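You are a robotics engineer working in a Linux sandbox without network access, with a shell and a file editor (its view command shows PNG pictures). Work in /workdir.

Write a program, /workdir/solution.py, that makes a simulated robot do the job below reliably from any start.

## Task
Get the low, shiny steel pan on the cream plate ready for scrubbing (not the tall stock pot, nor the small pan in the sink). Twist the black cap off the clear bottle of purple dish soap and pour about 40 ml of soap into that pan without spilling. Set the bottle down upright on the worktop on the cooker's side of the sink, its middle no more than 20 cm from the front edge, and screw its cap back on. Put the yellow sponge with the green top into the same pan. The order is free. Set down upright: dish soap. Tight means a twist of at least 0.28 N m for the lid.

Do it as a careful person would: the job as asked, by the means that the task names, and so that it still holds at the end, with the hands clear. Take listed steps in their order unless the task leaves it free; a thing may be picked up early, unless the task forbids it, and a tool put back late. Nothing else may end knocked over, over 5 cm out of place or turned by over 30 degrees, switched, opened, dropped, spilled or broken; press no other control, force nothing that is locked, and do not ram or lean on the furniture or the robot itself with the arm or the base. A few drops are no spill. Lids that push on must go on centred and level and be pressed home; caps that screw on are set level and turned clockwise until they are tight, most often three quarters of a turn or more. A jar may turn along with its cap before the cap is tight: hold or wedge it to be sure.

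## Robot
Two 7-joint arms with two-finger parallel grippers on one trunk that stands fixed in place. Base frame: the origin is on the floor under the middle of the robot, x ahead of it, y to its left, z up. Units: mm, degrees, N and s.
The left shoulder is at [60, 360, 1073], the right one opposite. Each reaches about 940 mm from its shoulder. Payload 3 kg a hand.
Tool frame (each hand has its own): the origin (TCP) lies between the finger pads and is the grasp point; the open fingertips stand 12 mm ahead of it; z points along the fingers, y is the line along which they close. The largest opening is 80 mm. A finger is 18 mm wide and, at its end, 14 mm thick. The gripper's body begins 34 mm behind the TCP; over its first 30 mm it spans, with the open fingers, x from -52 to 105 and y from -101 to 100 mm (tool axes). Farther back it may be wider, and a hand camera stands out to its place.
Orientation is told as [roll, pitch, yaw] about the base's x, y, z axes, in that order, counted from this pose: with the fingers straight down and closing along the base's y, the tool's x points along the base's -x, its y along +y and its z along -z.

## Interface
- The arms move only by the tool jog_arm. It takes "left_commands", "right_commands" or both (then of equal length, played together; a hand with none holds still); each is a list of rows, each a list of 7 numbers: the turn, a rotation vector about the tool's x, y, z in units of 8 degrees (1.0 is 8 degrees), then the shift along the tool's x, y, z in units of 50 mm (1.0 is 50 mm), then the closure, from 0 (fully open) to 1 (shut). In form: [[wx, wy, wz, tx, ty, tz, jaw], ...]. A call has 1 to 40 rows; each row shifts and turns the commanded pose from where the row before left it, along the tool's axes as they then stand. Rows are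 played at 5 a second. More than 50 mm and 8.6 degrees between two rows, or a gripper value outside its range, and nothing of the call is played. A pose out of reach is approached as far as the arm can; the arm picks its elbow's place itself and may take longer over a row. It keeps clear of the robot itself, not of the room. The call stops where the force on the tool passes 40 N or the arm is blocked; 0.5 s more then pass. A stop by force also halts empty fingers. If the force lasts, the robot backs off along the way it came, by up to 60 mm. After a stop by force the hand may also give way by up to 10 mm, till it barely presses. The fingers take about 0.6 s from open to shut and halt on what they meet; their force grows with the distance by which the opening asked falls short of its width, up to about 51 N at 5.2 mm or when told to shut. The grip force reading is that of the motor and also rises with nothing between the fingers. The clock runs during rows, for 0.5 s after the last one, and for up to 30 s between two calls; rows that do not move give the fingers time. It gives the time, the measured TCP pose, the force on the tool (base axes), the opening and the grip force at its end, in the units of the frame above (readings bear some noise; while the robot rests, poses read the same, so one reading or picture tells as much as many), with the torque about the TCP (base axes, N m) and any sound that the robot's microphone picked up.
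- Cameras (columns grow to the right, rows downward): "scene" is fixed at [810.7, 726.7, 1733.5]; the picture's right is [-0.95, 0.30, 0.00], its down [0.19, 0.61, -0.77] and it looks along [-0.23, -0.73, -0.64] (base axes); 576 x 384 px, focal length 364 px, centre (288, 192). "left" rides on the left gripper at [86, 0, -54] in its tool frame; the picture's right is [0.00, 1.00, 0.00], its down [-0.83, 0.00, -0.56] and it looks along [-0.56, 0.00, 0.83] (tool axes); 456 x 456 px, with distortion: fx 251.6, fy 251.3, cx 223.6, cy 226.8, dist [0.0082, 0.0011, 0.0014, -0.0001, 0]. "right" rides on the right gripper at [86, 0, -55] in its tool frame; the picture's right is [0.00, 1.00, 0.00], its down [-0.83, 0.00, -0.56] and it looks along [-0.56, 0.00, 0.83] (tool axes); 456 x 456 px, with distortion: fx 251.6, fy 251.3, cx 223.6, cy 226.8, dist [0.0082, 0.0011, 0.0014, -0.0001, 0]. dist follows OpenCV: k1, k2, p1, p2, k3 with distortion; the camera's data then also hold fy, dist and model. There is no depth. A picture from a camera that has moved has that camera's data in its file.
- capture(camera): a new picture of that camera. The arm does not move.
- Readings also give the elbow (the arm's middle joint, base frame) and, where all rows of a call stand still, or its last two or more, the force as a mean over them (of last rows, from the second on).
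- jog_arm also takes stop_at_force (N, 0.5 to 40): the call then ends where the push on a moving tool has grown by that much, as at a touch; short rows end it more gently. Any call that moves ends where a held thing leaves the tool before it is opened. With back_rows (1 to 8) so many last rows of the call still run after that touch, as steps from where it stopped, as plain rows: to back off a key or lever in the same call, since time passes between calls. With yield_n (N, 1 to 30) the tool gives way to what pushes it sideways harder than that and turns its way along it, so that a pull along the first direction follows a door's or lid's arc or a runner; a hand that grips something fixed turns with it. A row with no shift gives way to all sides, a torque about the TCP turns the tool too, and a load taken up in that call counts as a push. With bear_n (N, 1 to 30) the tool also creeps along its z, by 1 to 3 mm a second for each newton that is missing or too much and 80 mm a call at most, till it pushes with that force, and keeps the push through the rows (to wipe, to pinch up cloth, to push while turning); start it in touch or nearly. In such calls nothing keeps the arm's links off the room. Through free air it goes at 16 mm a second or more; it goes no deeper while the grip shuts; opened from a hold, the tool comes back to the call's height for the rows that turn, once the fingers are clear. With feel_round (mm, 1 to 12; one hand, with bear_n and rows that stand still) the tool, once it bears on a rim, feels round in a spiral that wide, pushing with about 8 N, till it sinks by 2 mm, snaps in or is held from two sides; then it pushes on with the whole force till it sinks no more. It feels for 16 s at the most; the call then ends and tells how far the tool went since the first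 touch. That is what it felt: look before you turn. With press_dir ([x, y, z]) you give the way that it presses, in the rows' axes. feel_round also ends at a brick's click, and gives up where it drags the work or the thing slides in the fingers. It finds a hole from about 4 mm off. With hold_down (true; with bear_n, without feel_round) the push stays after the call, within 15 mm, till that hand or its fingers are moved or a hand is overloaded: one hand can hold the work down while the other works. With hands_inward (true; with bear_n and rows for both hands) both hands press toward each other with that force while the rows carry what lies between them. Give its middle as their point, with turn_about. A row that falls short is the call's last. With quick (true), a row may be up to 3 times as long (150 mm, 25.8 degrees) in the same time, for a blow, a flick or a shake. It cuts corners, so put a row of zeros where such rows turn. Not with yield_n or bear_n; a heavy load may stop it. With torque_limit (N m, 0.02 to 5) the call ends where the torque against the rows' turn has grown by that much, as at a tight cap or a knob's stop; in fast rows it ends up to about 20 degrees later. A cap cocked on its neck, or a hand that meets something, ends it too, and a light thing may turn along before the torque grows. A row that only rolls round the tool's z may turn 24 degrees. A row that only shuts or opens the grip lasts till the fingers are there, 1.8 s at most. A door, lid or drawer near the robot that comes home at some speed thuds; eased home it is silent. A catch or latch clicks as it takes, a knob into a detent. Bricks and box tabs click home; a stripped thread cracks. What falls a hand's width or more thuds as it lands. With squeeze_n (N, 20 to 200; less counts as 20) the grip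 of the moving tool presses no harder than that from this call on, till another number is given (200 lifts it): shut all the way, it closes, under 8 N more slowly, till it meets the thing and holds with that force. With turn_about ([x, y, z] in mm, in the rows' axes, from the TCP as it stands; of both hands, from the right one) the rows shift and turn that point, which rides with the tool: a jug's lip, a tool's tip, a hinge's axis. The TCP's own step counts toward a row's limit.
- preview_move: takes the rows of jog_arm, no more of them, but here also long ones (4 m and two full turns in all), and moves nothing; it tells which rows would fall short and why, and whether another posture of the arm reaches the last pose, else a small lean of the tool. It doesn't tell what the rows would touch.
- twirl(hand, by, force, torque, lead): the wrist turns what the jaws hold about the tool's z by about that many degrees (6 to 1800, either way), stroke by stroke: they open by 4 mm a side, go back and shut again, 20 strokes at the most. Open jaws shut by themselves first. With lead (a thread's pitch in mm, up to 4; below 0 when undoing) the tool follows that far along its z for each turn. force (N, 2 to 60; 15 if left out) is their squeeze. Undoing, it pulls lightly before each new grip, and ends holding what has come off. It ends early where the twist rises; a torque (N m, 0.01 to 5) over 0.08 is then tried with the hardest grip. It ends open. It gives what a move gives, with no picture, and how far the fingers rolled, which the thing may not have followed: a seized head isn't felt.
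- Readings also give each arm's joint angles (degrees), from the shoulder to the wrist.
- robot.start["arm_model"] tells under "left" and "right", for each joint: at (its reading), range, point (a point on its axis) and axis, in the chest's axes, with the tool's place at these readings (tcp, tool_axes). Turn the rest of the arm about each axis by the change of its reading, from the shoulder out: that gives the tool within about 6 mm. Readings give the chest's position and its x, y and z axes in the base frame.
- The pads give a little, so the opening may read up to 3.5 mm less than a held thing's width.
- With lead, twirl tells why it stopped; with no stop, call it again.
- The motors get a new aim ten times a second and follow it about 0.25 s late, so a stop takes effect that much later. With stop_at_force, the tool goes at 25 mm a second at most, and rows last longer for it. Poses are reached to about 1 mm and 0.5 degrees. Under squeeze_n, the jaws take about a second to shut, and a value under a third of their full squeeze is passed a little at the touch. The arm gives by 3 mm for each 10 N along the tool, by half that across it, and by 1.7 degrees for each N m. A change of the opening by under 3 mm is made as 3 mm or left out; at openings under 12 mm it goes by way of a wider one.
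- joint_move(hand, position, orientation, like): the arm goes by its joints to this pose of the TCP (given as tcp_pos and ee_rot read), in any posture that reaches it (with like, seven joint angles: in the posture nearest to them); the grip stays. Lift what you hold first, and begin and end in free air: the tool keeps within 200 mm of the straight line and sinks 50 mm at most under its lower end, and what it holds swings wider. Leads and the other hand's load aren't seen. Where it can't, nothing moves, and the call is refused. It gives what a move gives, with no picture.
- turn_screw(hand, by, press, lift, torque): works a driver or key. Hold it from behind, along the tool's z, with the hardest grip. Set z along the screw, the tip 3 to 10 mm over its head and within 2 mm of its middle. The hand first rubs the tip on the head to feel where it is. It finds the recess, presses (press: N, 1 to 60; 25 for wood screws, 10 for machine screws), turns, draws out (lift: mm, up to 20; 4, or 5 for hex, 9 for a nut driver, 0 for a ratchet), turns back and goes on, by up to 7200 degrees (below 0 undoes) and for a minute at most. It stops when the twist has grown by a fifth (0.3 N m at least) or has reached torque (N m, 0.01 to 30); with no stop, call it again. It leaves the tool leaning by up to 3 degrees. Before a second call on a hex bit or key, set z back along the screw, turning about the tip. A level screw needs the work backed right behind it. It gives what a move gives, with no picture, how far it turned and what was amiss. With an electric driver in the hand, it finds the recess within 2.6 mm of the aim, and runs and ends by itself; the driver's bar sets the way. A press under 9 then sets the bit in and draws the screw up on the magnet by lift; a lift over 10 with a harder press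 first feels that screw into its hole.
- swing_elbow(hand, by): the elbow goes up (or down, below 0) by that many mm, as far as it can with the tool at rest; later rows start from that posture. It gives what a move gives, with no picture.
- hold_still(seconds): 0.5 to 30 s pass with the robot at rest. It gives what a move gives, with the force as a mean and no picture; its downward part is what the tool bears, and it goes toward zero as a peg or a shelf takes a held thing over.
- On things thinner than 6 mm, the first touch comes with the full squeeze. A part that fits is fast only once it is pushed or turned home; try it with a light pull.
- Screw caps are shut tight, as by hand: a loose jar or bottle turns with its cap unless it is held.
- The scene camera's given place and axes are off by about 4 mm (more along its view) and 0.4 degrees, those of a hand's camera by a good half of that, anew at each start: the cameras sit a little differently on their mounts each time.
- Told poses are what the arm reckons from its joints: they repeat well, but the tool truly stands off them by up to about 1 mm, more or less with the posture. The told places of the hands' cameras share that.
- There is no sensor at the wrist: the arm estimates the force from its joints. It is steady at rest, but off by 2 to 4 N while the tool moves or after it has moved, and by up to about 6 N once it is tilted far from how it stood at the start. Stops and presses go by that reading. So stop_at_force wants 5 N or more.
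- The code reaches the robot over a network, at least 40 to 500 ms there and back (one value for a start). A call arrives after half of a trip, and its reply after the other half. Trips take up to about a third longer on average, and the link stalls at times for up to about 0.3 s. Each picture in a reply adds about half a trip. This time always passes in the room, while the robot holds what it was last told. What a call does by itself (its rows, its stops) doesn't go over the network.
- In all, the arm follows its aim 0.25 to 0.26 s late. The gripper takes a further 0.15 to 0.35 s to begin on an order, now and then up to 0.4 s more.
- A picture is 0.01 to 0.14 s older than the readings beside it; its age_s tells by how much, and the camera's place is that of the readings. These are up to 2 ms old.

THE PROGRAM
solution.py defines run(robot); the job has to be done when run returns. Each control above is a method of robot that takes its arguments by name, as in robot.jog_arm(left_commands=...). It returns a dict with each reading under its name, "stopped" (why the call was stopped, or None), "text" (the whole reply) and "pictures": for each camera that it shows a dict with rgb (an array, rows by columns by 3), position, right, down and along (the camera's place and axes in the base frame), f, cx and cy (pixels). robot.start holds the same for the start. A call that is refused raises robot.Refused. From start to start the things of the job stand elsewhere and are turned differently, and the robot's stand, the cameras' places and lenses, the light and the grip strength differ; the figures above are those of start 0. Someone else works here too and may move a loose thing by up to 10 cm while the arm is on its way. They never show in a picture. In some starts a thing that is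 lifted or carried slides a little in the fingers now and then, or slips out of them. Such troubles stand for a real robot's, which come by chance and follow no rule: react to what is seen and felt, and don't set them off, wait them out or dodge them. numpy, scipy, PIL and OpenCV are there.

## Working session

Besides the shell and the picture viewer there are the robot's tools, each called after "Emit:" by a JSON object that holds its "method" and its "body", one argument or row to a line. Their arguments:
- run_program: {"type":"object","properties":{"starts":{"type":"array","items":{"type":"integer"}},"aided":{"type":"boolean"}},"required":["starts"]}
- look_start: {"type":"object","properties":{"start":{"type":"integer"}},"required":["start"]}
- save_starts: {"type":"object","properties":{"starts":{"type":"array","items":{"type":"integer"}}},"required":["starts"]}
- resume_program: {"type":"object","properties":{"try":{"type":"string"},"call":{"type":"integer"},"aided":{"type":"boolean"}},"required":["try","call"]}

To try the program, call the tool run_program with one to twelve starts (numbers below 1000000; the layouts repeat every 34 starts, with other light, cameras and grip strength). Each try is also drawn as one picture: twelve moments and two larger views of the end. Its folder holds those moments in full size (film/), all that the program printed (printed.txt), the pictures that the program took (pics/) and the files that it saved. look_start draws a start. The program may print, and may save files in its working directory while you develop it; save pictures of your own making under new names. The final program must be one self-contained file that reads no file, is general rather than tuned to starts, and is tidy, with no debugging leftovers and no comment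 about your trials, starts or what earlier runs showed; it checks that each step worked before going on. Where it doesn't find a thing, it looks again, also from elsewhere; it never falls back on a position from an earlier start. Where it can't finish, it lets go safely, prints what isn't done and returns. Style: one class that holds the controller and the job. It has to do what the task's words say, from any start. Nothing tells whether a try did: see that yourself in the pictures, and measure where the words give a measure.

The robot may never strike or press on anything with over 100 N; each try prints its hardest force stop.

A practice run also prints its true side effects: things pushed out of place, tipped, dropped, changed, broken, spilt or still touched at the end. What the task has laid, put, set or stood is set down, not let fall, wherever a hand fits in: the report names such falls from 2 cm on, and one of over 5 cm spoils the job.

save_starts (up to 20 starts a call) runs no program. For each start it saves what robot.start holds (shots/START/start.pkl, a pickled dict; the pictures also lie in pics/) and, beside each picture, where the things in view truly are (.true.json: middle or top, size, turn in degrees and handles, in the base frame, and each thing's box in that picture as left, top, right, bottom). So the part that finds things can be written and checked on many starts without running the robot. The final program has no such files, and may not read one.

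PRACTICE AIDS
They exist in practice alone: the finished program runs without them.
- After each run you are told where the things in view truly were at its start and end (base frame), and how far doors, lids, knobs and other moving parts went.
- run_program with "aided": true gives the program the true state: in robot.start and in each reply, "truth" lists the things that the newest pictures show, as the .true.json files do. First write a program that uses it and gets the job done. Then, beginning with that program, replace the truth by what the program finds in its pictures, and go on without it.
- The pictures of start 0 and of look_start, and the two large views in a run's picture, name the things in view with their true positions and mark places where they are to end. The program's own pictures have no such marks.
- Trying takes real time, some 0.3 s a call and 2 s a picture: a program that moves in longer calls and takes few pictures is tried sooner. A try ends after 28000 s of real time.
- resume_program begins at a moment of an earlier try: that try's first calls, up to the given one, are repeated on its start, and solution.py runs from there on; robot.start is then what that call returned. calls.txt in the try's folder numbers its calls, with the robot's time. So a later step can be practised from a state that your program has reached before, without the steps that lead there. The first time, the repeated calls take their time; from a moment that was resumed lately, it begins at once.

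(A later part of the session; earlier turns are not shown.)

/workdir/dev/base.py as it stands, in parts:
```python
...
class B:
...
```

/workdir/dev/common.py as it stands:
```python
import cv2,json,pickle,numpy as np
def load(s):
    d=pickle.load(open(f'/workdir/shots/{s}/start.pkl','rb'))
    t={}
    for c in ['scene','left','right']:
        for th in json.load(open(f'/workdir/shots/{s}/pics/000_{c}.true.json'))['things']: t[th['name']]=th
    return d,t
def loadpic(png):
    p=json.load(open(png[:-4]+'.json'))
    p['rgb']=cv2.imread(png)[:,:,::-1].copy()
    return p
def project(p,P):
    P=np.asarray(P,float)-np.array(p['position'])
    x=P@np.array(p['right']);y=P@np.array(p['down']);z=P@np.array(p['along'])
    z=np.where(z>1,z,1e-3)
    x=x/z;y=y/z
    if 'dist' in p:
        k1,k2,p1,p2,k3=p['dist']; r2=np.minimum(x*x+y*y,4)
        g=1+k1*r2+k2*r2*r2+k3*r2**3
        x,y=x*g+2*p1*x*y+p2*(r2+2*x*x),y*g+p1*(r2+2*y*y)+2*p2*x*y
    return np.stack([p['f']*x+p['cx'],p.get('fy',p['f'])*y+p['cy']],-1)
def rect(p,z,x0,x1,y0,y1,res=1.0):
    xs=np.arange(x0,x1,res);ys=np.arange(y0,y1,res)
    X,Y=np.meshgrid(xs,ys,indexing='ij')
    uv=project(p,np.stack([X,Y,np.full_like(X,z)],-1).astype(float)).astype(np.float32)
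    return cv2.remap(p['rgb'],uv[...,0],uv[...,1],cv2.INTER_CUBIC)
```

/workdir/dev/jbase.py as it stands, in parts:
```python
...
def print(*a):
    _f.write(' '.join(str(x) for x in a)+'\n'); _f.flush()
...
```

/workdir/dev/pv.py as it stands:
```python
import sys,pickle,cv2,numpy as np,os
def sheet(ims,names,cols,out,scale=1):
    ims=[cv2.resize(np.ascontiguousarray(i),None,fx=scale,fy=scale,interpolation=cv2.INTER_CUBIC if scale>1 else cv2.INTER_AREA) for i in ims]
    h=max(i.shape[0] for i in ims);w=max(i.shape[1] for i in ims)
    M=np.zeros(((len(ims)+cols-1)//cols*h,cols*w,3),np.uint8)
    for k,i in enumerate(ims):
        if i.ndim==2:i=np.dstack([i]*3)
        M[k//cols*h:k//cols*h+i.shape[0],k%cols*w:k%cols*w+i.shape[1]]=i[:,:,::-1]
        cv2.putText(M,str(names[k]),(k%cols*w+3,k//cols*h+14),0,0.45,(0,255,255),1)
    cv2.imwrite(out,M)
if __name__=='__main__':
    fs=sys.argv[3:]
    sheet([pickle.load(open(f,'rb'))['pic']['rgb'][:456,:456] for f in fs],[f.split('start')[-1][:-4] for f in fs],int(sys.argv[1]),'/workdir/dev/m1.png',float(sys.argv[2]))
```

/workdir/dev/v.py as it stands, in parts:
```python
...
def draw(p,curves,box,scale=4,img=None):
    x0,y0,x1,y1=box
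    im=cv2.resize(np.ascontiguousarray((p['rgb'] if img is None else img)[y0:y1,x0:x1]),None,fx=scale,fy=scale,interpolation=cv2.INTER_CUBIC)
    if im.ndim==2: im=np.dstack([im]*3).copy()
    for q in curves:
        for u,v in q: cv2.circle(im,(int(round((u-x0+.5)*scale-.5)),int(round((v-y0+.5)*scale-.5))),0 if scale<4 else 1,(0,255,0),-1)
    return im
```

View /workdir/dev/m1.png

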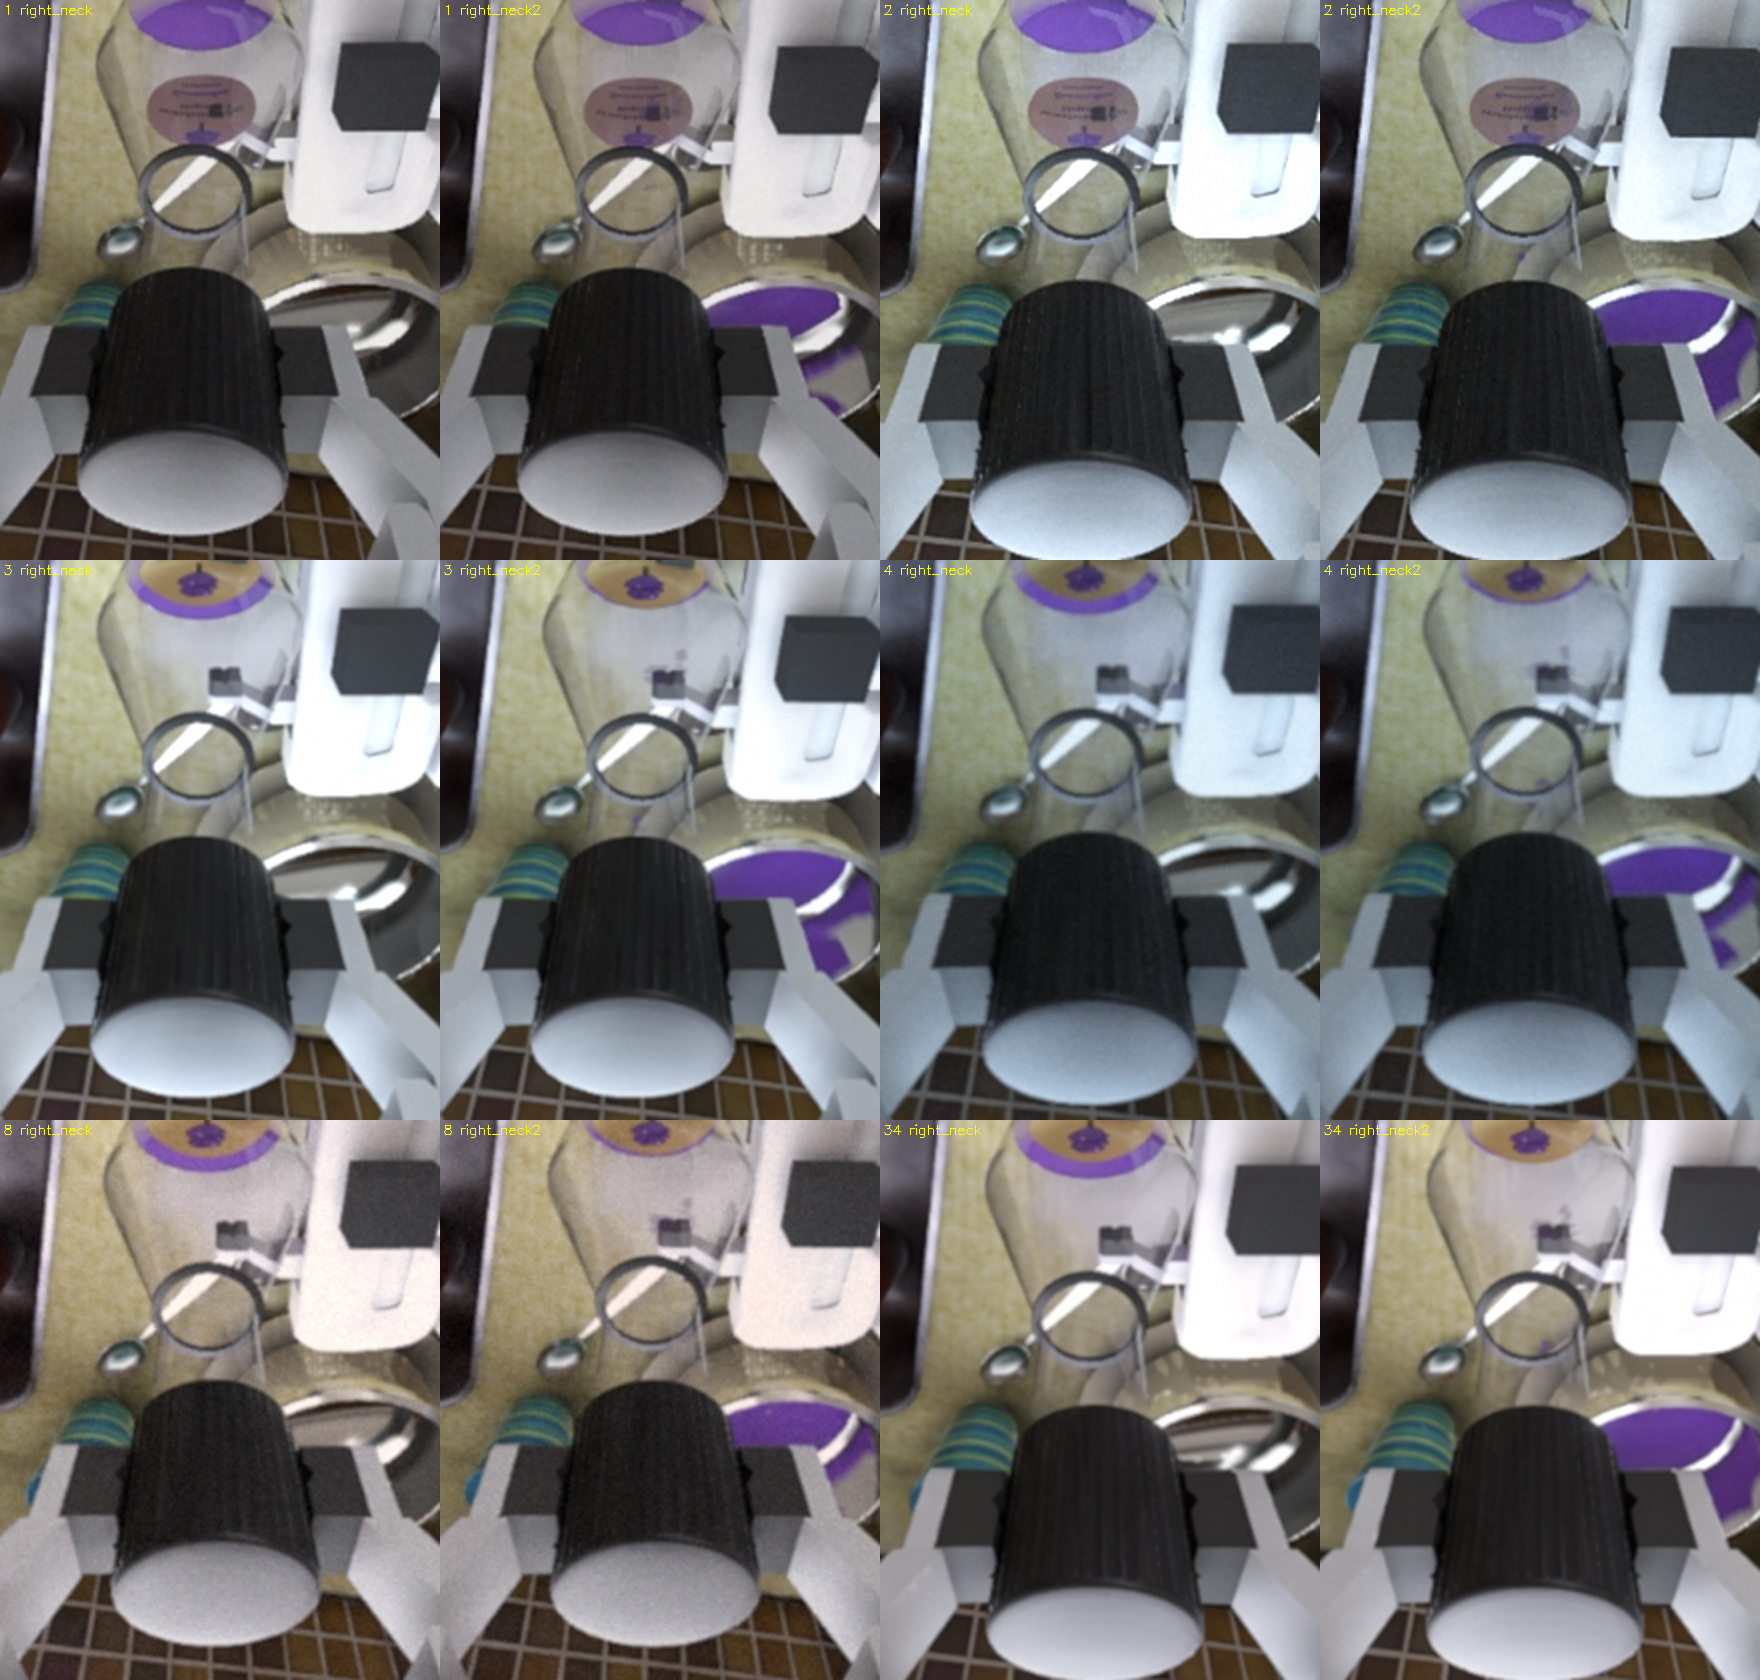

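```bash
cd /workdir; cut -c1-170 runs/009_start34/log.txt; cat runs/009_start34/calls.txt | head -30 | tr '\n' ';'
```

```text
   <10 capture t=8.8> lid in right: [-0.3  0.4  1.3] open 33.0 gf 44.2 tilt 0 z 1189.0
[12] down t=11.8 right p=[535.1, -160.4, 1190.2] rot=[0.0, 0.0, 15.2] F=[-0.1, 0.1, -0.2] T=[0.1, 0.21, 0.18] open=33.0 gf=43.9 q=[10.3, -8.7, 11.6, 110.7, 1.8, 77.9, 6.2
   <21 capture t=23.3> dish s in left: [-7.1   0.37 16.23] open 59.0 gf 44.0 tilt 0 z 1052.0
   ! 23 twirl it has come off its thread and is still held None
[23] twirl t=55.5 right p=[536.5, -161.5, 1200.3] rot=[-0.6, -0.3, -154.2] F=[1.7, 0.1, 0.1] T=[0.27, 0.22, 0.08] open=33.0 gf=43.8 q=[21.7, -8.2, 0.7, 108.8, 0.6, 79.7, 
[32] watch t=69.9 right p=[598.2, -137.3, 1035.2] rot=[-0.1, -41.8, 75.1] F=[0.8, -0.8, 1.0] T=[0.37, 0.23, 0.25] open=33.0 gf=44.0 q=[19.3, 2.0, -2.9, 128.1, 58.8, 41.8,
[36] pour t=76.3 left p=[622.3, 12.6, 1075.3] rot=[-90.3, 4.2, 15.1] F=[-1.0, 1.6, -2.5] T=[0.03, -0.14, 0.15] open=58.9 gf=44.3 q=[14.0, 14.0, 5.8, 121.7, 115.8, 65.8, -
[47] pour t=113.7 left p=[622.7, 12.3, 1075.2] rot=[-89.9, 5.8, 15.0] F=[-3.3, 0.1, -0.5] T=[0.18, -0.06, 0.47] open=58.9 gf=43.9 q=[12.7, 13.9, 7.3, 121.6, 115.2, 65.2, 
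[58] pour t=150.2 left p=[622.6, 12.3, 1074.8] rot=[-89.9, 7.9, 15.2] F=[-2.5, 1.5, -1.2] T=[0.01, -0.1, 0.4] open=58.8 gf=44.0 q=[14.7, 13.9, 5.2, 121.7, 115.8, 65.5, -4
   <69 jog_arm t=185.9> dish s in left: [-5.9   0.31 22.95] open 56.8 gf 43.9 tilt 2 z 1081.0
[70] down t=187.2 left p=[530.9, -143.9, 1046.7] rot=[158.0, -89.8, 126.9] F=[-1.0, 0.6, 4.8] T=[-0.01, -0.02, 0.2] open=56.8 gf=43.1 q=[28.8, 17.4, 11.6, 120.1, 135.0, 5
   <71 jog_arm t=189.2> dish s in left: [-4.24 -0.43 17.69] open 71.8 gf 0.0 tilt 0 z 1051.0
bottle {'name': 'dish soap bottle', 'centre': [535.0, -161.0, 1052.0], 'size': [99.0, 61.0, 303.0], 'yaw': -75.0, 'tilt': 0, 'foot_top_z': [900.0, 1203.0]}
   ! 76 jog_arm stopped in row 17 (right hand): the force on the tool changed by as much as was asked; the None
[76] seat t=198.3 right p=[534.1, -161.7, 1194.5] rot=[-0.2, -0.3, 14.6] F=[2.3, 1.2, 1.6] T=[0.03, 0.39, 0.04] open=33.0 gf=44.1 q=[11.0, -9.2, 10.9, 110.7, 1.6, 78.0, 6
[ 536.5 -161.5 1200.3] {'name': 'lid', 'centre': [534.0, -161.0, 1193.0], 'size': [34.0, 34.0, 34.0], 'yaw': 106.0, 'tilt': 0, 'foot_top_z': [1176.0, 1210.0]}
   ! 77 twirl the twist at the wrist rose to the torque asked for None
[77] twirl t=226.1 right p=[534.6, -161.7, 1191.1] rot=[0.3, 0.0, -14.8] F=[0.4, 0.9, 0.2] T=[0.03, -0.04, 0.28] open=50.9 gf=0.0 q=[9.0, -9.1, 12.6, 110.9, 2.2, 77.7, 35
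['.0, 0.0], [0.0, 0.0, 1.0]]', 'fingers rolled: 222.0', 'strokes: 4', 'stopped: the twist at the wrist rose to the torque asked for'] {'name': 'lid', 'centre': [535.0, -1
1263.8887555599213 226.1
1 1.4 s jog_arm;2 1.4 s capture;3 3.1 s jog_arm;4 4.8 s jog_arm;5 4.9 s capture;6 5.9 s jog_arm;7 6.0 s capture;8 7.4 s jog_arm;9 8.8 s jog_arm;10 8.8 s capture;11 10.5 s jog_arm;12 11.8 s jog_arm;13 13.0 s jog_arm;14 13.1 s capture;15 17.6 s joint_move;16 19.0 s jog_arm;17 19.1 s capture;18 20.3 s jog_arm;19 21.6 s jog_arm;20 23.3 s jog_arm;21 23.4 s capture;22 24.2 s jog_arm;23 55.5 s twirl;24 57.1 s jog_arm;25 59.8 s jog_arm;26 60.7 s jog_arm;27 60.8 s capture;28 60.9 s capture;29 62.9 s jog_arm;30 64.3 s jog_arm;
```

```bash
cd /workdir/dev; python - <<'E'
from v import *
from common import load,rect
ims=[];nms=[]
for s in [0,1,2,3,4,5,6,7,8,9]:
    d,t=load(s);c=t['steel pan']['centre']
    for h in ('left','right'):
        im=rect(d['pictures'][h],1003,c[0]-160,c[0]+160,c[1]-160,c[1]+160).copy()
        for a in range(0,360,15): cv2.circle(im,(int(160+102*np.cos(np.radians(a))),int(160+102*np.sin(np.radians(a)))),1,(255,0,0),-1)
        ims.append(im);nms.append(f'{s}{h}')
sheet(ims,nms,5,'m1.png',1)
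import collections
print(collections.Counter((tuple(np.array(load(s)[1]['steel pan']['centre'])-load(s)[1]['sink bench']['top']),load(s)[1]['steel pan']['yaw'],load(s)[1]['steel pan']['tilt']) for s in range(40)))
E
```

```text
Counter({((np.float64(235.0), np.float64(-43.0), np.float64(56.0)), -90.0, 2): 40})
```

View /workdir/dev/m1.png

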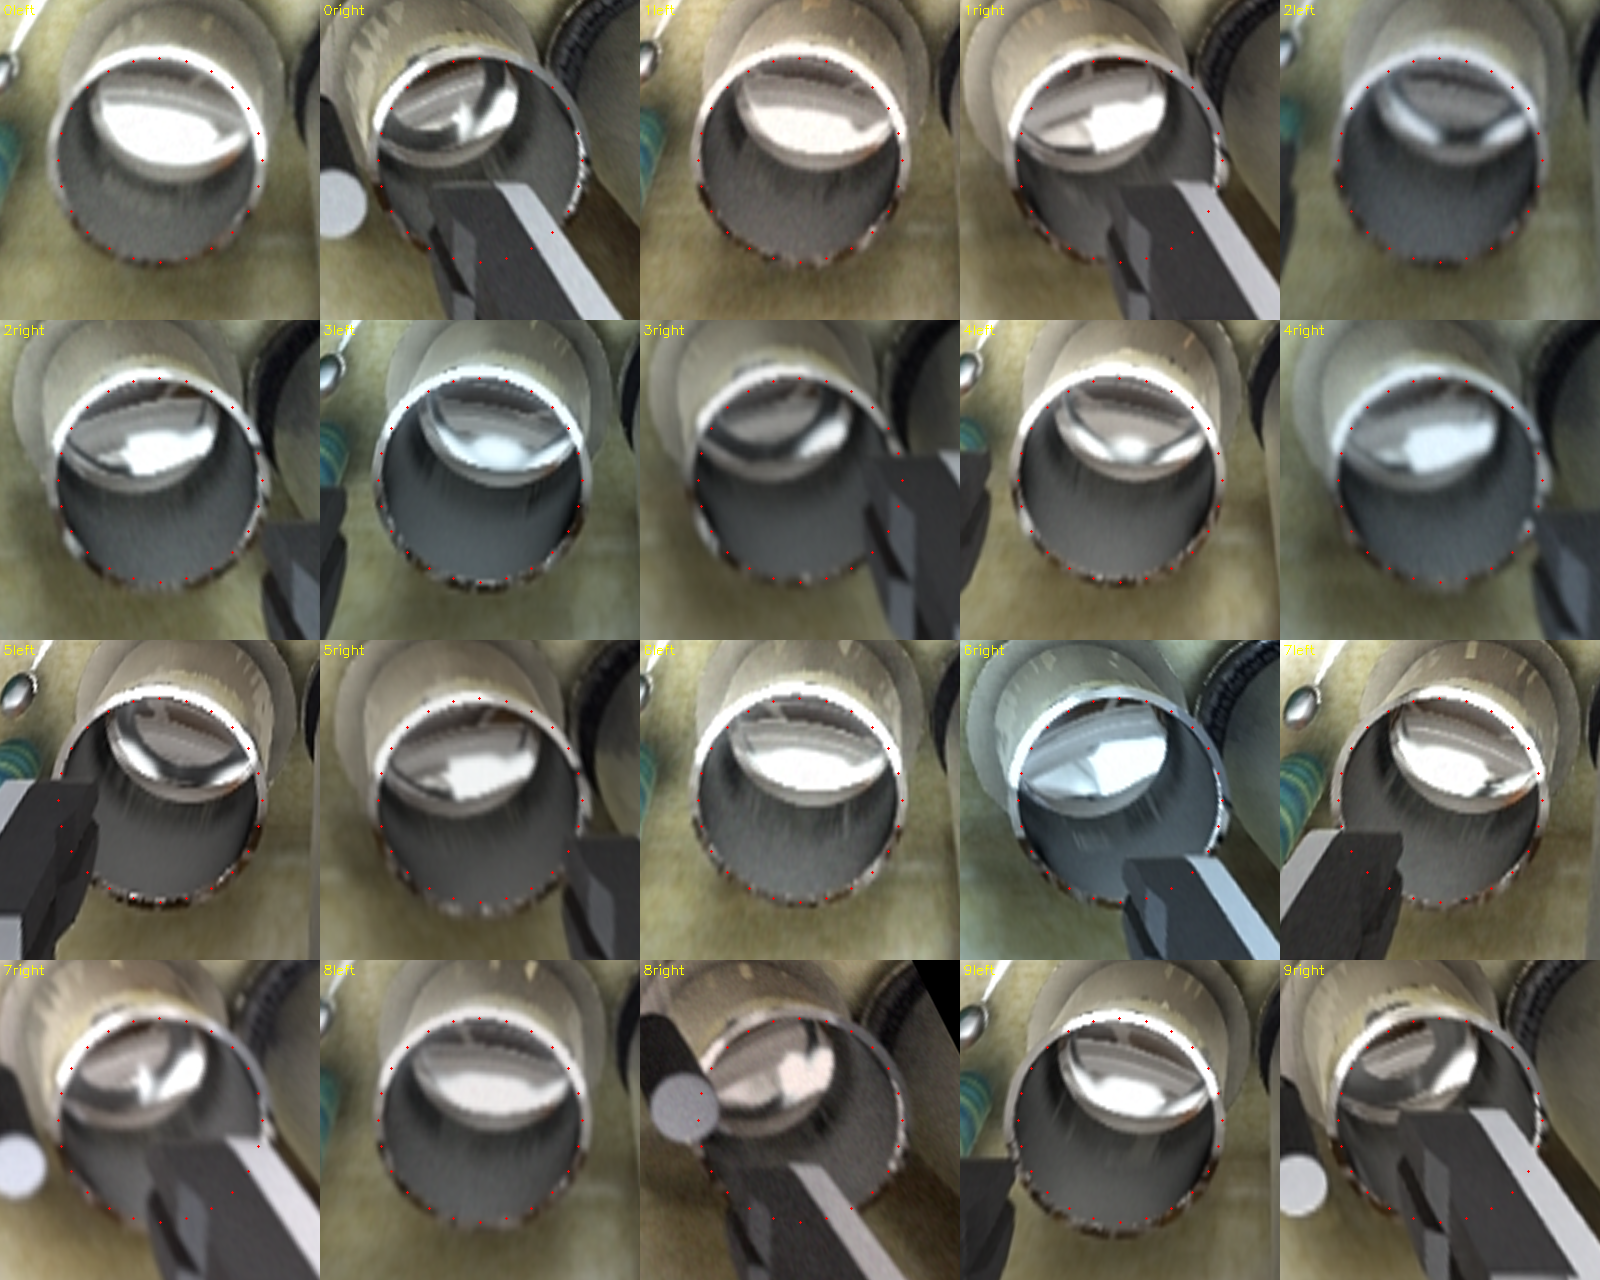

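```bash
cd /workdir/dev; cat > vis.py <<'E'
import numpy as np, cv2
from scipy.ndimage import map_coordinates, gaussian_filter1d
from scipy.optimize import minimize
from scipy.spatial.transform import Rotation
UP=np.array([0,0,1.]);WORKTOP=900.
def heading(yaw): return np.array([np.cos(np.radians(yaw)),np.sin(np.radians(yaw)),0.])
def project(pic, points):
    d = np.asarray(points, float) - pic['position']
    depth = np.maximum(d @ np.array(pic['along']), 1e-3)
    x, y = d @ np.array(pic['right']) / depth, d @ np.array(pic['down']) / depth
    k1, k2, p1, p2, k3 = pic.get('dist', (0, 0, 0, 0, 0))
    r2 = np.minimum(x * x + y * y, 4)
    gain = 1 + r2 * (k1 + r2 * (k2 + r2 * k3))
    u = x * gain + 2 * p1 * x * y + p2 * (r2 + 2 * x * x)
    v = y * gain + p1 * (r2 + 2 * y * y) + 2 * p2 * x * y
    return np.stack([pic['f'] * u + pic['cx'], pic.get('fy', pic['f']) * v + pic['cy']], -1)
def sample(image, uv):
    return map_coordinates(image, [uv[..., 1], uv[..., 0]], order=1, mode='nearest')
def channels(pic):
    r,g,b=cv2.split(cv2.GaussianBlur(pic['rgb'].astype(np.float32),(0,0),0.7))
    grey=(r+g+b)/3
    pic['light']=np.log(grey+12)
    pic['purple']=((r+b)/2-g)/(grey+40)
    pic['green']=(g-np.maximum(r,b))/(grey+20)
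    pic['yellow']=(np.minimum(r,g)-b)/(grey+20)
    return pic
def plan(pic,ch,z,box,step=2.):
    X,Y=np.meshgrid(np.arange(box[0],box[1],step),np.arange(box[2],box[3],step),indexing='ij')
    uv=project(pic,np.dstack([X,Y,np.full_like(X,z)])).astype(np.float32)
    h,w=pic['rgb'].shape[:2]
    seen=(uv[...,0]>1)&(uv[...,0]<w-2)&(uv[...,1]>1)&(uv[...,1]<h-2)
    return cv2.remap(pic[ch],uv[...,0],uv[...,1],cv2.INTER_LINEAR,borderMode=cv2.BORDER_REPLICATE),seen,X,Y
def ring(c,a,b=None,yaw=0.,n=40):
    t=np.linspace(0,2*np.pi,n,endpoint=False)[:,None]
    return c+a*np.cos(t)*heading(yaw)+(a if b is None else b)*np.sin(t)*heading(yaw+90)
def outline(pic,points,n=90):
    hull=cv2.convexHull(project(pic,points).astype(np.float32))[:,0].astype(float)
    edge=np.roll(hull,-1,0)-hull
    length=np.hypot(*edge.T)+1e-9
    ends=np.cumsum(length)
    at=(np.arange(n)+.5)/n*ends[-1]
    i=np.searchsorted(ends,at)
    along=edge[i]/length[i,None]
    return hull[i]+along*(at-ends[i]+length[i])[:,None],along[:,::-1]*[1,-1]
def contrast(image,uv,normal,d=1.):
    return sample(image,uv-d*normal)-sample(image,uv+d*normal)
def climb(score,seeds,steps,keep=1):
    best=None
    for s in sorted((np.array(s,float) for s in seeds),key=score)[-keep:]:
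        r=minimize(lambda x:-score(x),s,method='Nelder-Mead',options=dict(initial_simplex=np.vstack([s,s+np.diag(steps)]),xatol=.03,fatol=1e-3))
        if best is None or r.fun<best.fun: best=r
    return best.x,-best.fun
AREA=(330,1100,-560,640)
def find_pan(pics,box=AREA):
    r=np.arange(-60,61)*2.;X,Y=np.meshgrid(r,r,indexing='ij');R=np.hypot(X,Y)+1e-6
    K=np.exp(-((R-99)/2)**2/2)-np.exp(-((R-109)/2)**2/2)*.6;K/=np.maximum(K,0).sum()
    tot=0
    for p in pics:
        im,seen,PX,PY=plan(p,'light',1001,box)
        gx,gy=np.gradient(im);w=seen/(np.hypot(gx,gy)+.06)
        tot=tot+cv2.filter2D(gx*w,-1,K*X/R,borderType=cv2.BORDER_CONSTANT)+cv2.filter2D(gy*w,-1,K*Y/R,borderType=cv2.BORDER_CONSTANT)
    tot/=len(pics)
    i=np.unravel_index(tot.argmax(),tot.shape)
    c=np.array([PX[i],PY[i]])
    return c,tot[i],tot[np.hypot(PX-c[0],PY-c[1])>30].max()
def find_edges(pics,pan):
    def step(box,axis):
        num=den=0
        for p in pics:
            im,seen,X,Y=plan(p,'light',WORKTOP,box)
            num=num+(np.clip(np.gradient(im,axis=axis),-.15,.15)*seen).sum(1-axis);den=den+seen.sum(1-axis)
        prof=gaussian_filter1d(num/(den+30),2)
        return box[2*axis]+2*prof.argmax(),prof.max()
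    f=step((pan[0]-520,pan[0]-150,pan[1]-500,pan[1]+300),0)
    s=step((f[0]+120,f[0]+400,pan[1]-600,pan[1]-170),1)
    return f,s
def blobs(mask,X,Y):
    n,lab=cv2.connectedComponents(cv2.morphologyEx(mask.astype(np.uint8),cv2.MORPH_OPEN,np.ones((3,3),np.uint8)))
    return [np.column_stack([X[lab==k],Y[lab==k]]) for k in range(1,n) if (lab==k).sum()>100]
def soap_score(pics,foot,yaw,level):
    tot=0
    for p in pics:
        top=ring(foot+level*UP,48.7,29.6,yaw)
        whole=outline(p,np.vstack([top,ring(foot,47,28.5,yaw)]))
        tot+=np.tanh(contrast(p['purple'],*whole)/.12).mean()
    return tot/len(pics)
def find_bottle(pics):
    seeds=[]
    for p in pics:
        im,seen,X,Y=plan(p,'purple',WORKTOP+35,AREA)
        for b in blobs((im>.12)&seen,X,Y):
            if len(b)<4000: seeds+=[[*(b.mean(0)+[dx,dy]),yaw,50] for yaw in range(0,180,20) for dx in(-8,0,8) for dy in(-8,0,8)]
    return climb(lambda x:soap_score(pics,np.array([x[0],x[1],WORKTOP+4]),x[2],np.clip(x[3],15,90)),seeds,[3,3,8,4],keep=4),len(seeds)//81
def cap_score(p,centre,axes=np.eye(3)):
    rim=ring(np.zeros(3),17)
    top=centre+(rim+16.5*UP)@axes.T;bottom=centre+(rim-17*UP)@axes.T
    a,b=project(p,[top.mean(0),bottom.mean(0)]);down=(b-a)/np.linalg.norm(b-a)
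    uv,n=outline(p,np.vstack([top,bottom]))
    c=np.tanh(-contrast(p['light'],uv,n,1.3)/.4);wall=(uv-a)@down>0
    uv2,n2=outline(p,top,50);c2=np.tanh(contrast(p['light'],uv2,n2,1.3)/.4);near=n2@down>.2
    return (c[wall].mean()+c2[near].mean()+.5*np.abs(c[~wall]).mean())/2.5
def find_cap(p,near,span=12):
    g=np.arange(-span,span+1,2)
    return climb(lambda x:cap_score(p,np.array([*x,1189])),[near+[i,j] for i in g for j in g],[1,1],keep=3)
def find_sponge(pics):
    out=[]
    for p in pics:
        im,seen,X,Y=plan(p,'green',WORKTOP+30,AREA)
        for b in blobs((im>.15)&seen,X,Y):
            c,(l,w),yaw=cv2.minAreaRect(b.astype(np.float32))
            if l<w:l,w,yaw=w,l,yaw+90
            out.append((abs(l-90)+abs(w-60)+abs(len(b)*4-5400)/100,c,yaw,l,w))
    return sorted(out)
E
cat > t3.py <<'E'
from vis import *
from common import load
import time
np.set_printoptions(precision=1,suppress=True,linewidth=200)
for s in range(40):
    d,t=load(s);P=[channels(d['pictures'][h]) for h in('left','right')]
    t0=time.time()
    pan,a,b=find_pan(P);K=np.array(t['sink bench']['top'][:2])-[560,80]
    f,sk=find_edges(P,pan)
    (x,sc),n=find_bottle(P);B=t['dish soap bottle']
    sp=find_sponge(P);S=t['sponge'];C=np.array(S['corners']);e=[C[1]-C[0],C[2]-C[1]];e=max(e,key=np.linalg.norm);sy=np.degrees(np.arctan2(e[1],e[0]))
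    print(s,'pan',pan-t['steel pan']['centre'][:2],f'{a:.2f} {b:.2f}',f'front {f[0]-K[0]:.0f} {f[1]:.2f} sink {sk[0]-K[1]:.0f} {sk[1]:.2f}','bot',x[:2]-B['centre'][:2],f"{(x[2]-B['yaw']+90)%180-90:.0f} h{x[3]:.0f} {sc:.2f} n{n}",'sp',np.array(sp[0][1])-S['centre'][:2],f'{(sp[0][2]-sy+90)%180-90:.0f}',np.array(sp[0][3:]),np.array([k[0] for k in sp]),f'{time.time()-t0:.1f}s')
E
python t3.py
```

```text
0 pan [-5. -3.] 0.60 0.15 front 442 0.10 sink -272 0.09 bot [-1. -2.] 4 h51 0.46 n5 sp [-1.6 -3.2] 0 [92.8 63.2] [ 9.8 11.8] 0.4s
1 pan [-5. -3.] 0.55 0.15 front 438 0.10 sink -270 0.09 bot [-1.  -2.8] 1 h41 0.52 n5 sp [-5.3  1. ] 1 [93.3 63. ] [10.3 10.5] 0.4s
2 pan [-1. -3.] 0.58 0.16 front 436 0.11 sink -272 0.07 bot [ 0.7 -0.7] 1 h47 0.51 n3 sp [-1. -2.] 0 [89.8 62. ] [ 2.4 15.8] 0.3s
3 pan [-3. -3.] 0.40 0.15 front 434 0.10 sink -270 0.08 bot [-0.4 -0.3] 0 h52 0.43 n5 sp [-2.3 -4.5] -0 [92.1 63.8] [ 8.5 16.7] 0.4s
4 pan [-5. -3.] 0.68 0.15 front 438 0.10 sink -270 0.10 bot [-1.1  0.3] -4 h47 0.53 n5 sp [ 0.8 -4.3] -1 [93.5 63.1] [10.4 12.3] 0.4s
5 pan [-1. -3.] 0.54 0.16 front 440 0.10 sink -268 0.09 bot [ 0.4 -0.2] 2 h53 0.50 n6 sp [ 3.9 -2. ] 0 [92.6 64.2] [11.4 12. ] 0.4s
6 pan [-5. -3.] 0.65 0.15 front 444 0.08 sink -268 0.08 bot [ 134.2 -149.6] 62 h41 0.21 n4 sp [ 2.6 -5.4] 0 [87.4 67.3] [10.9 14.5] 0.4s
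7 pan [-3. -1.] 0.56 0.15 front 440 0.08 sink -270 0.11 bot [0.6 0.3] 6 h41 0.49 n5 sp [-2.8  1.2] -0 [93.  62.6] [  8.   15.2  80.  121.4 144.2] 0.4s
8 pan [-3.  1.] 0.54 0.17 front 440 0.10 sink -268 0.09 bot [-0.3  2.1] 5 h49 0.31 n5 sp [0.3 1.7] 1 [93.2 63. ] [9.5 9.5] 0.4s
9 pan [-1. -5.] 0.50 0.16 front 440 0.08 sink -274 0.09 bot [ 1.2 -4.3] 4 h42 0.55 n5 sp [-1.9 -5.6] 0 [94.  63.1] [11.  15.6] 0.4s
10 pan [-5. -1.] 0.43 0.15 front 440 0.11 sink -268 0.09 bot [-5.3  0.8] 1 h45 0.46 n5 sp [-4.8 -1.3] 0 [93.1 63.4] [10.6 16.6] 0.4s
11 pan [-5. -1.] 0.31 0.15 front 438 0.10 sink -268 0.09 bot [-3.   1.6] 3 h50 0.51 n4 sp [-4.1 -2.6] -1 [92.4 63. ] [ 8.4 12.1] 0.4s
12 pan [-3. -5.] 0.49 0.15 front 440 0.09 sink -274 0.10 bot [ 1.3 -4.3] 1 h50 0.40 n4 sp [-2.5  0.1] -0 [93.  62.8] [ 9.4 57.1] 0.3s
13 pan [-7.  3.] 0.56 0.16 front 442 0.09 sink -266 0.07 bot [3.5 5.6] 15 h38 0.50 n5 sp [-4.9  3.4] -0 [93.6 64.6] [13.7] 0.4s
14 pan [-1. -3.] 0.71 0.16 front 446 0.10 sink -270 0.09 bot [ 0.8 -1.8] -1 h48 0.44 n7 sp [ 0.3 -0.2] -0 [93.6 63.5] [11.9 13.1] 0.4s
15 pan [-5. -3.] 0.54 0.16 front 444 0.11 sink -268 0.09 bot [ 0.8 -1.4] 4 h46 0.45 n4 sp [-1.1 -2.4] 0 [94.1 64. ] [13.2 51.5] 0.3s
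16 pan [-5.  3.] 0.52 0.15 front 438 0.10 sink -264 0.07 bot [2.7 3.1] 0 h54 0.34 n6 sp [-0.2  5.6] 0 [93.9 62.6] [10.7] 0.4s
17 pan [-5.  1.] 0.48 0.16 front 428 0.12 sink -270 0.08 bot [-2.8 -1. ] -6 h51 0.40 n3 sp [-6.8 -0.9] -1 [91.1 62.2] [5.  8.2] 0.3s
18 pan [1. 3.] 0.52 0.15 front 440 0.10 sink -266 0.10 bot [3.1 1.3] 2 h47 0.45 n6 sp [-0.8  1.4] 0 [93.  64.4] [11.8 20.8] 0.4s
19 pan [-3. -5.] 0.60 0.16 front 444 0.11 sink -270 0.08 bot [-0.  -1.4] 3 h36 0.40 n4 sp [ 0.4 -0.7] -1 [93.3 63.3] [10.1 11.4] 0.4s
20 pan [-3. -3.] 0.60 0.14 front 444 0.11 sink -270 0.06 bot [ 1.6 -2.1] 3 h46 0.54 n4 sp [ 0.8 -4.8] -0 [95.7 63.1] [ 10.1  14.  138.7] 0.4s
21 pan [-3. -1.] 0.64 0.17 front 444 0.09 sink -268 0.10 bot [ 0.8 -1. ] 1 h42 0.49 n5 sp [-0.5  1.4] 1 [94.  63.6] [11.6 13.4] 0.4s
22 pan [-1. -1.] 0.35 0.15 front 440 0.10 sink -270 0.08 bot [ 2.7 -1.2] 1 h54 0.48 n5 sp [3.2 0. ] 0 [95.5 64. ] [15.5 20.4] 0.4s
23 pan [-1.  3.] 0.49 0.15 front 440 0.09 sink -268 0.09 bot [2.6 0.2] 0 h53 0.56 n4 sp [-1.6  1.8] -1 [93.  62.6] [ 8.7 15.1] 0.4s
24 pan [-5. -3.] 0.68 0.14 front 444 0.10 sink -268 0.09 bot [-3.8 -0. ] 2 h62 0.42 n3 sp [-3.  1.] -1 [92. 64.] [ 12.2 112.8 126.6 127.3] 0.3s
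25 pan [-1. -5.] 0.55 0.17 front 442 0.11 sink -274 0.08 bot [ 0.6 -3.6] -5 h50 0.59 n4 sp [  2.  -13.7] 1 [83.8 63.1] [15.1 16. ] 0.3s
26 pan [-3. -1.] 0.41 0.15 front 444 0.11 sink -272 0.07 bot [ 2.1 -5.6] 15 h25 0.43 n5 sp [-3.  5.] -1 [92. 62.] [  8.8  11.5 106.4] 0.4s
27 pan [-5.  1.] 0.54 0.15 front 440 0.10 sink -266 0.09 bot [-0.4  3.4] 5 h57 0.43 n6 sp [-1.6 -0.8] 0 [94.3 64.3] [14.1 16.8] 0.4s
28 pan [-1. -3.] 0.54 0.21 front 444 0.08 sink -272 0.08 bot [ 2.5 -3.1] 5 h55 0.34 n5 sp [-3.7 -3.7] -0 [91.6 60. ] [ 1.7 11.2] 0.4s
29 pan [-1. -3.] 0.40 0.14 front 434 0.09 sink -268 0.07 bot [-2.3 -1.9] 11 h33 0.38 n5 sp [-0.8 -3.2] -1 [93.5 62. ] [ 8.2 62.7] 0.4s
30 pan [-5. -1.] 0.47 0.15 front 436 0.11 sink -266 0.06 bot [-0.2  1.7] 4 h46 0.44 n4 sp [-4.8 -3.1] -0 [89.9 62.9] [5.  8.2] 0.4s
31 pan [-3.  3.] 0.54 0.15 front 442 0.09 sink -268 0.09 bot [-0.4  0.7] 4 h51 0.46 n5 sp [-2.7  4.9] 0 [92.3 61.8] [ 5.5 13.9] 0.4s
32 pan [-1. -3.] 0.57 0.15 front 440 0.10 sink -272 0.08 bot [ 1.2 -2.8] 0 h48 0.43 n5 sp [-0.7  0.3] -0 [94.3 64.3] [13.6 14.9] 0.4s
33 pan [-5. -1.] 0.67 0.15 front 442 0.10 sink -268 0.07 bot [-1.7 -0.7] 0 h50 0.39 n5 sp [-4.  -2.4] -0 [94.3 64.7] [14.8 31.5] 0.4s
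34 pan [-5.  1.] 0.60 0.15 front 442 0.11 sink -266 0.09 bot [-2.1  2. ] 3 h56 0.41 n4 sp [-1.7  0.9] 1 [91.7 63.2] [ 8.  11.9] 0.4s
35 pan [-7. -3.] 0.59 0.15 front 440 0.09 sink -270 0.10 bot [-2.9 -2.5] 1 h41 0.52 n5 sp [-2. -5.] -1 [92. 62.] [ 7.8 11.2] 0.4s
36 pan [-3. -1.] 0.38 0.15 front 440 0.10 sink -268 0.08 bot [-5.6  2.7] 1 h59 0.48 n4 sp [-2.6  0.2] -1 [92.7 63.1] [  9.5  19.5 141.6] 0.4s
37 pan [-3. -3.] 0.56 0.15 front 438 0.10 sink -270 0.09 bot [-0.7 -1.1] -1 h54 0.34 n4 sp [ 1.5 -3.3] -0 [93.2 63.8] [12.  12.7] 0.4s
38 pan [-5. -1.] 0.63 0.17 front 440 0.11 sink -268 0.10 bot [-2.2  1.6] -5 h53 0.56 n4 sp [-1.9 -0.5] -1 [93.5 62.9] [10.] 0.3s
39 pan [-3. -3.] 0.45 0.16 front 438 0.11 sink -270 0.09 bot [ 0.8 -0.4] -2 h51 0.35 n5 sp [-4.6 -2.1] -0 [92.2 64.7] [11.8 12.1] 0.4s
```

```bash
cd /workdir/dev; cat > t4.py <<'E'
from vis import *
from common import load
from v import draw,sheet
ims=[];nms=[]
for s in [6,13,26,29,8,16]:
    d,t=load(s);P=[channels(d['pictures'][h]) for h in('left','right')]
    B=t['dish soap bottle'];foot=np.array([*B['centre'][:2],904.])
    for p in P:
        u,v=np.clip(project(p,foot+60*UP).astype(int),70,386)
        box=(u-70,v-70,u+70,v+70)
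        ims.append(draw(p,[],box,2));nms.append(s)
        ims.append(draw(p,[],box,2,np.clip(p['purple']*500+80,0,255).astype(np.uint8)));nms.append(s)
sheet(ims,nms,4,'m1.png')
E
python t4.py
```

```text
(no output)
```

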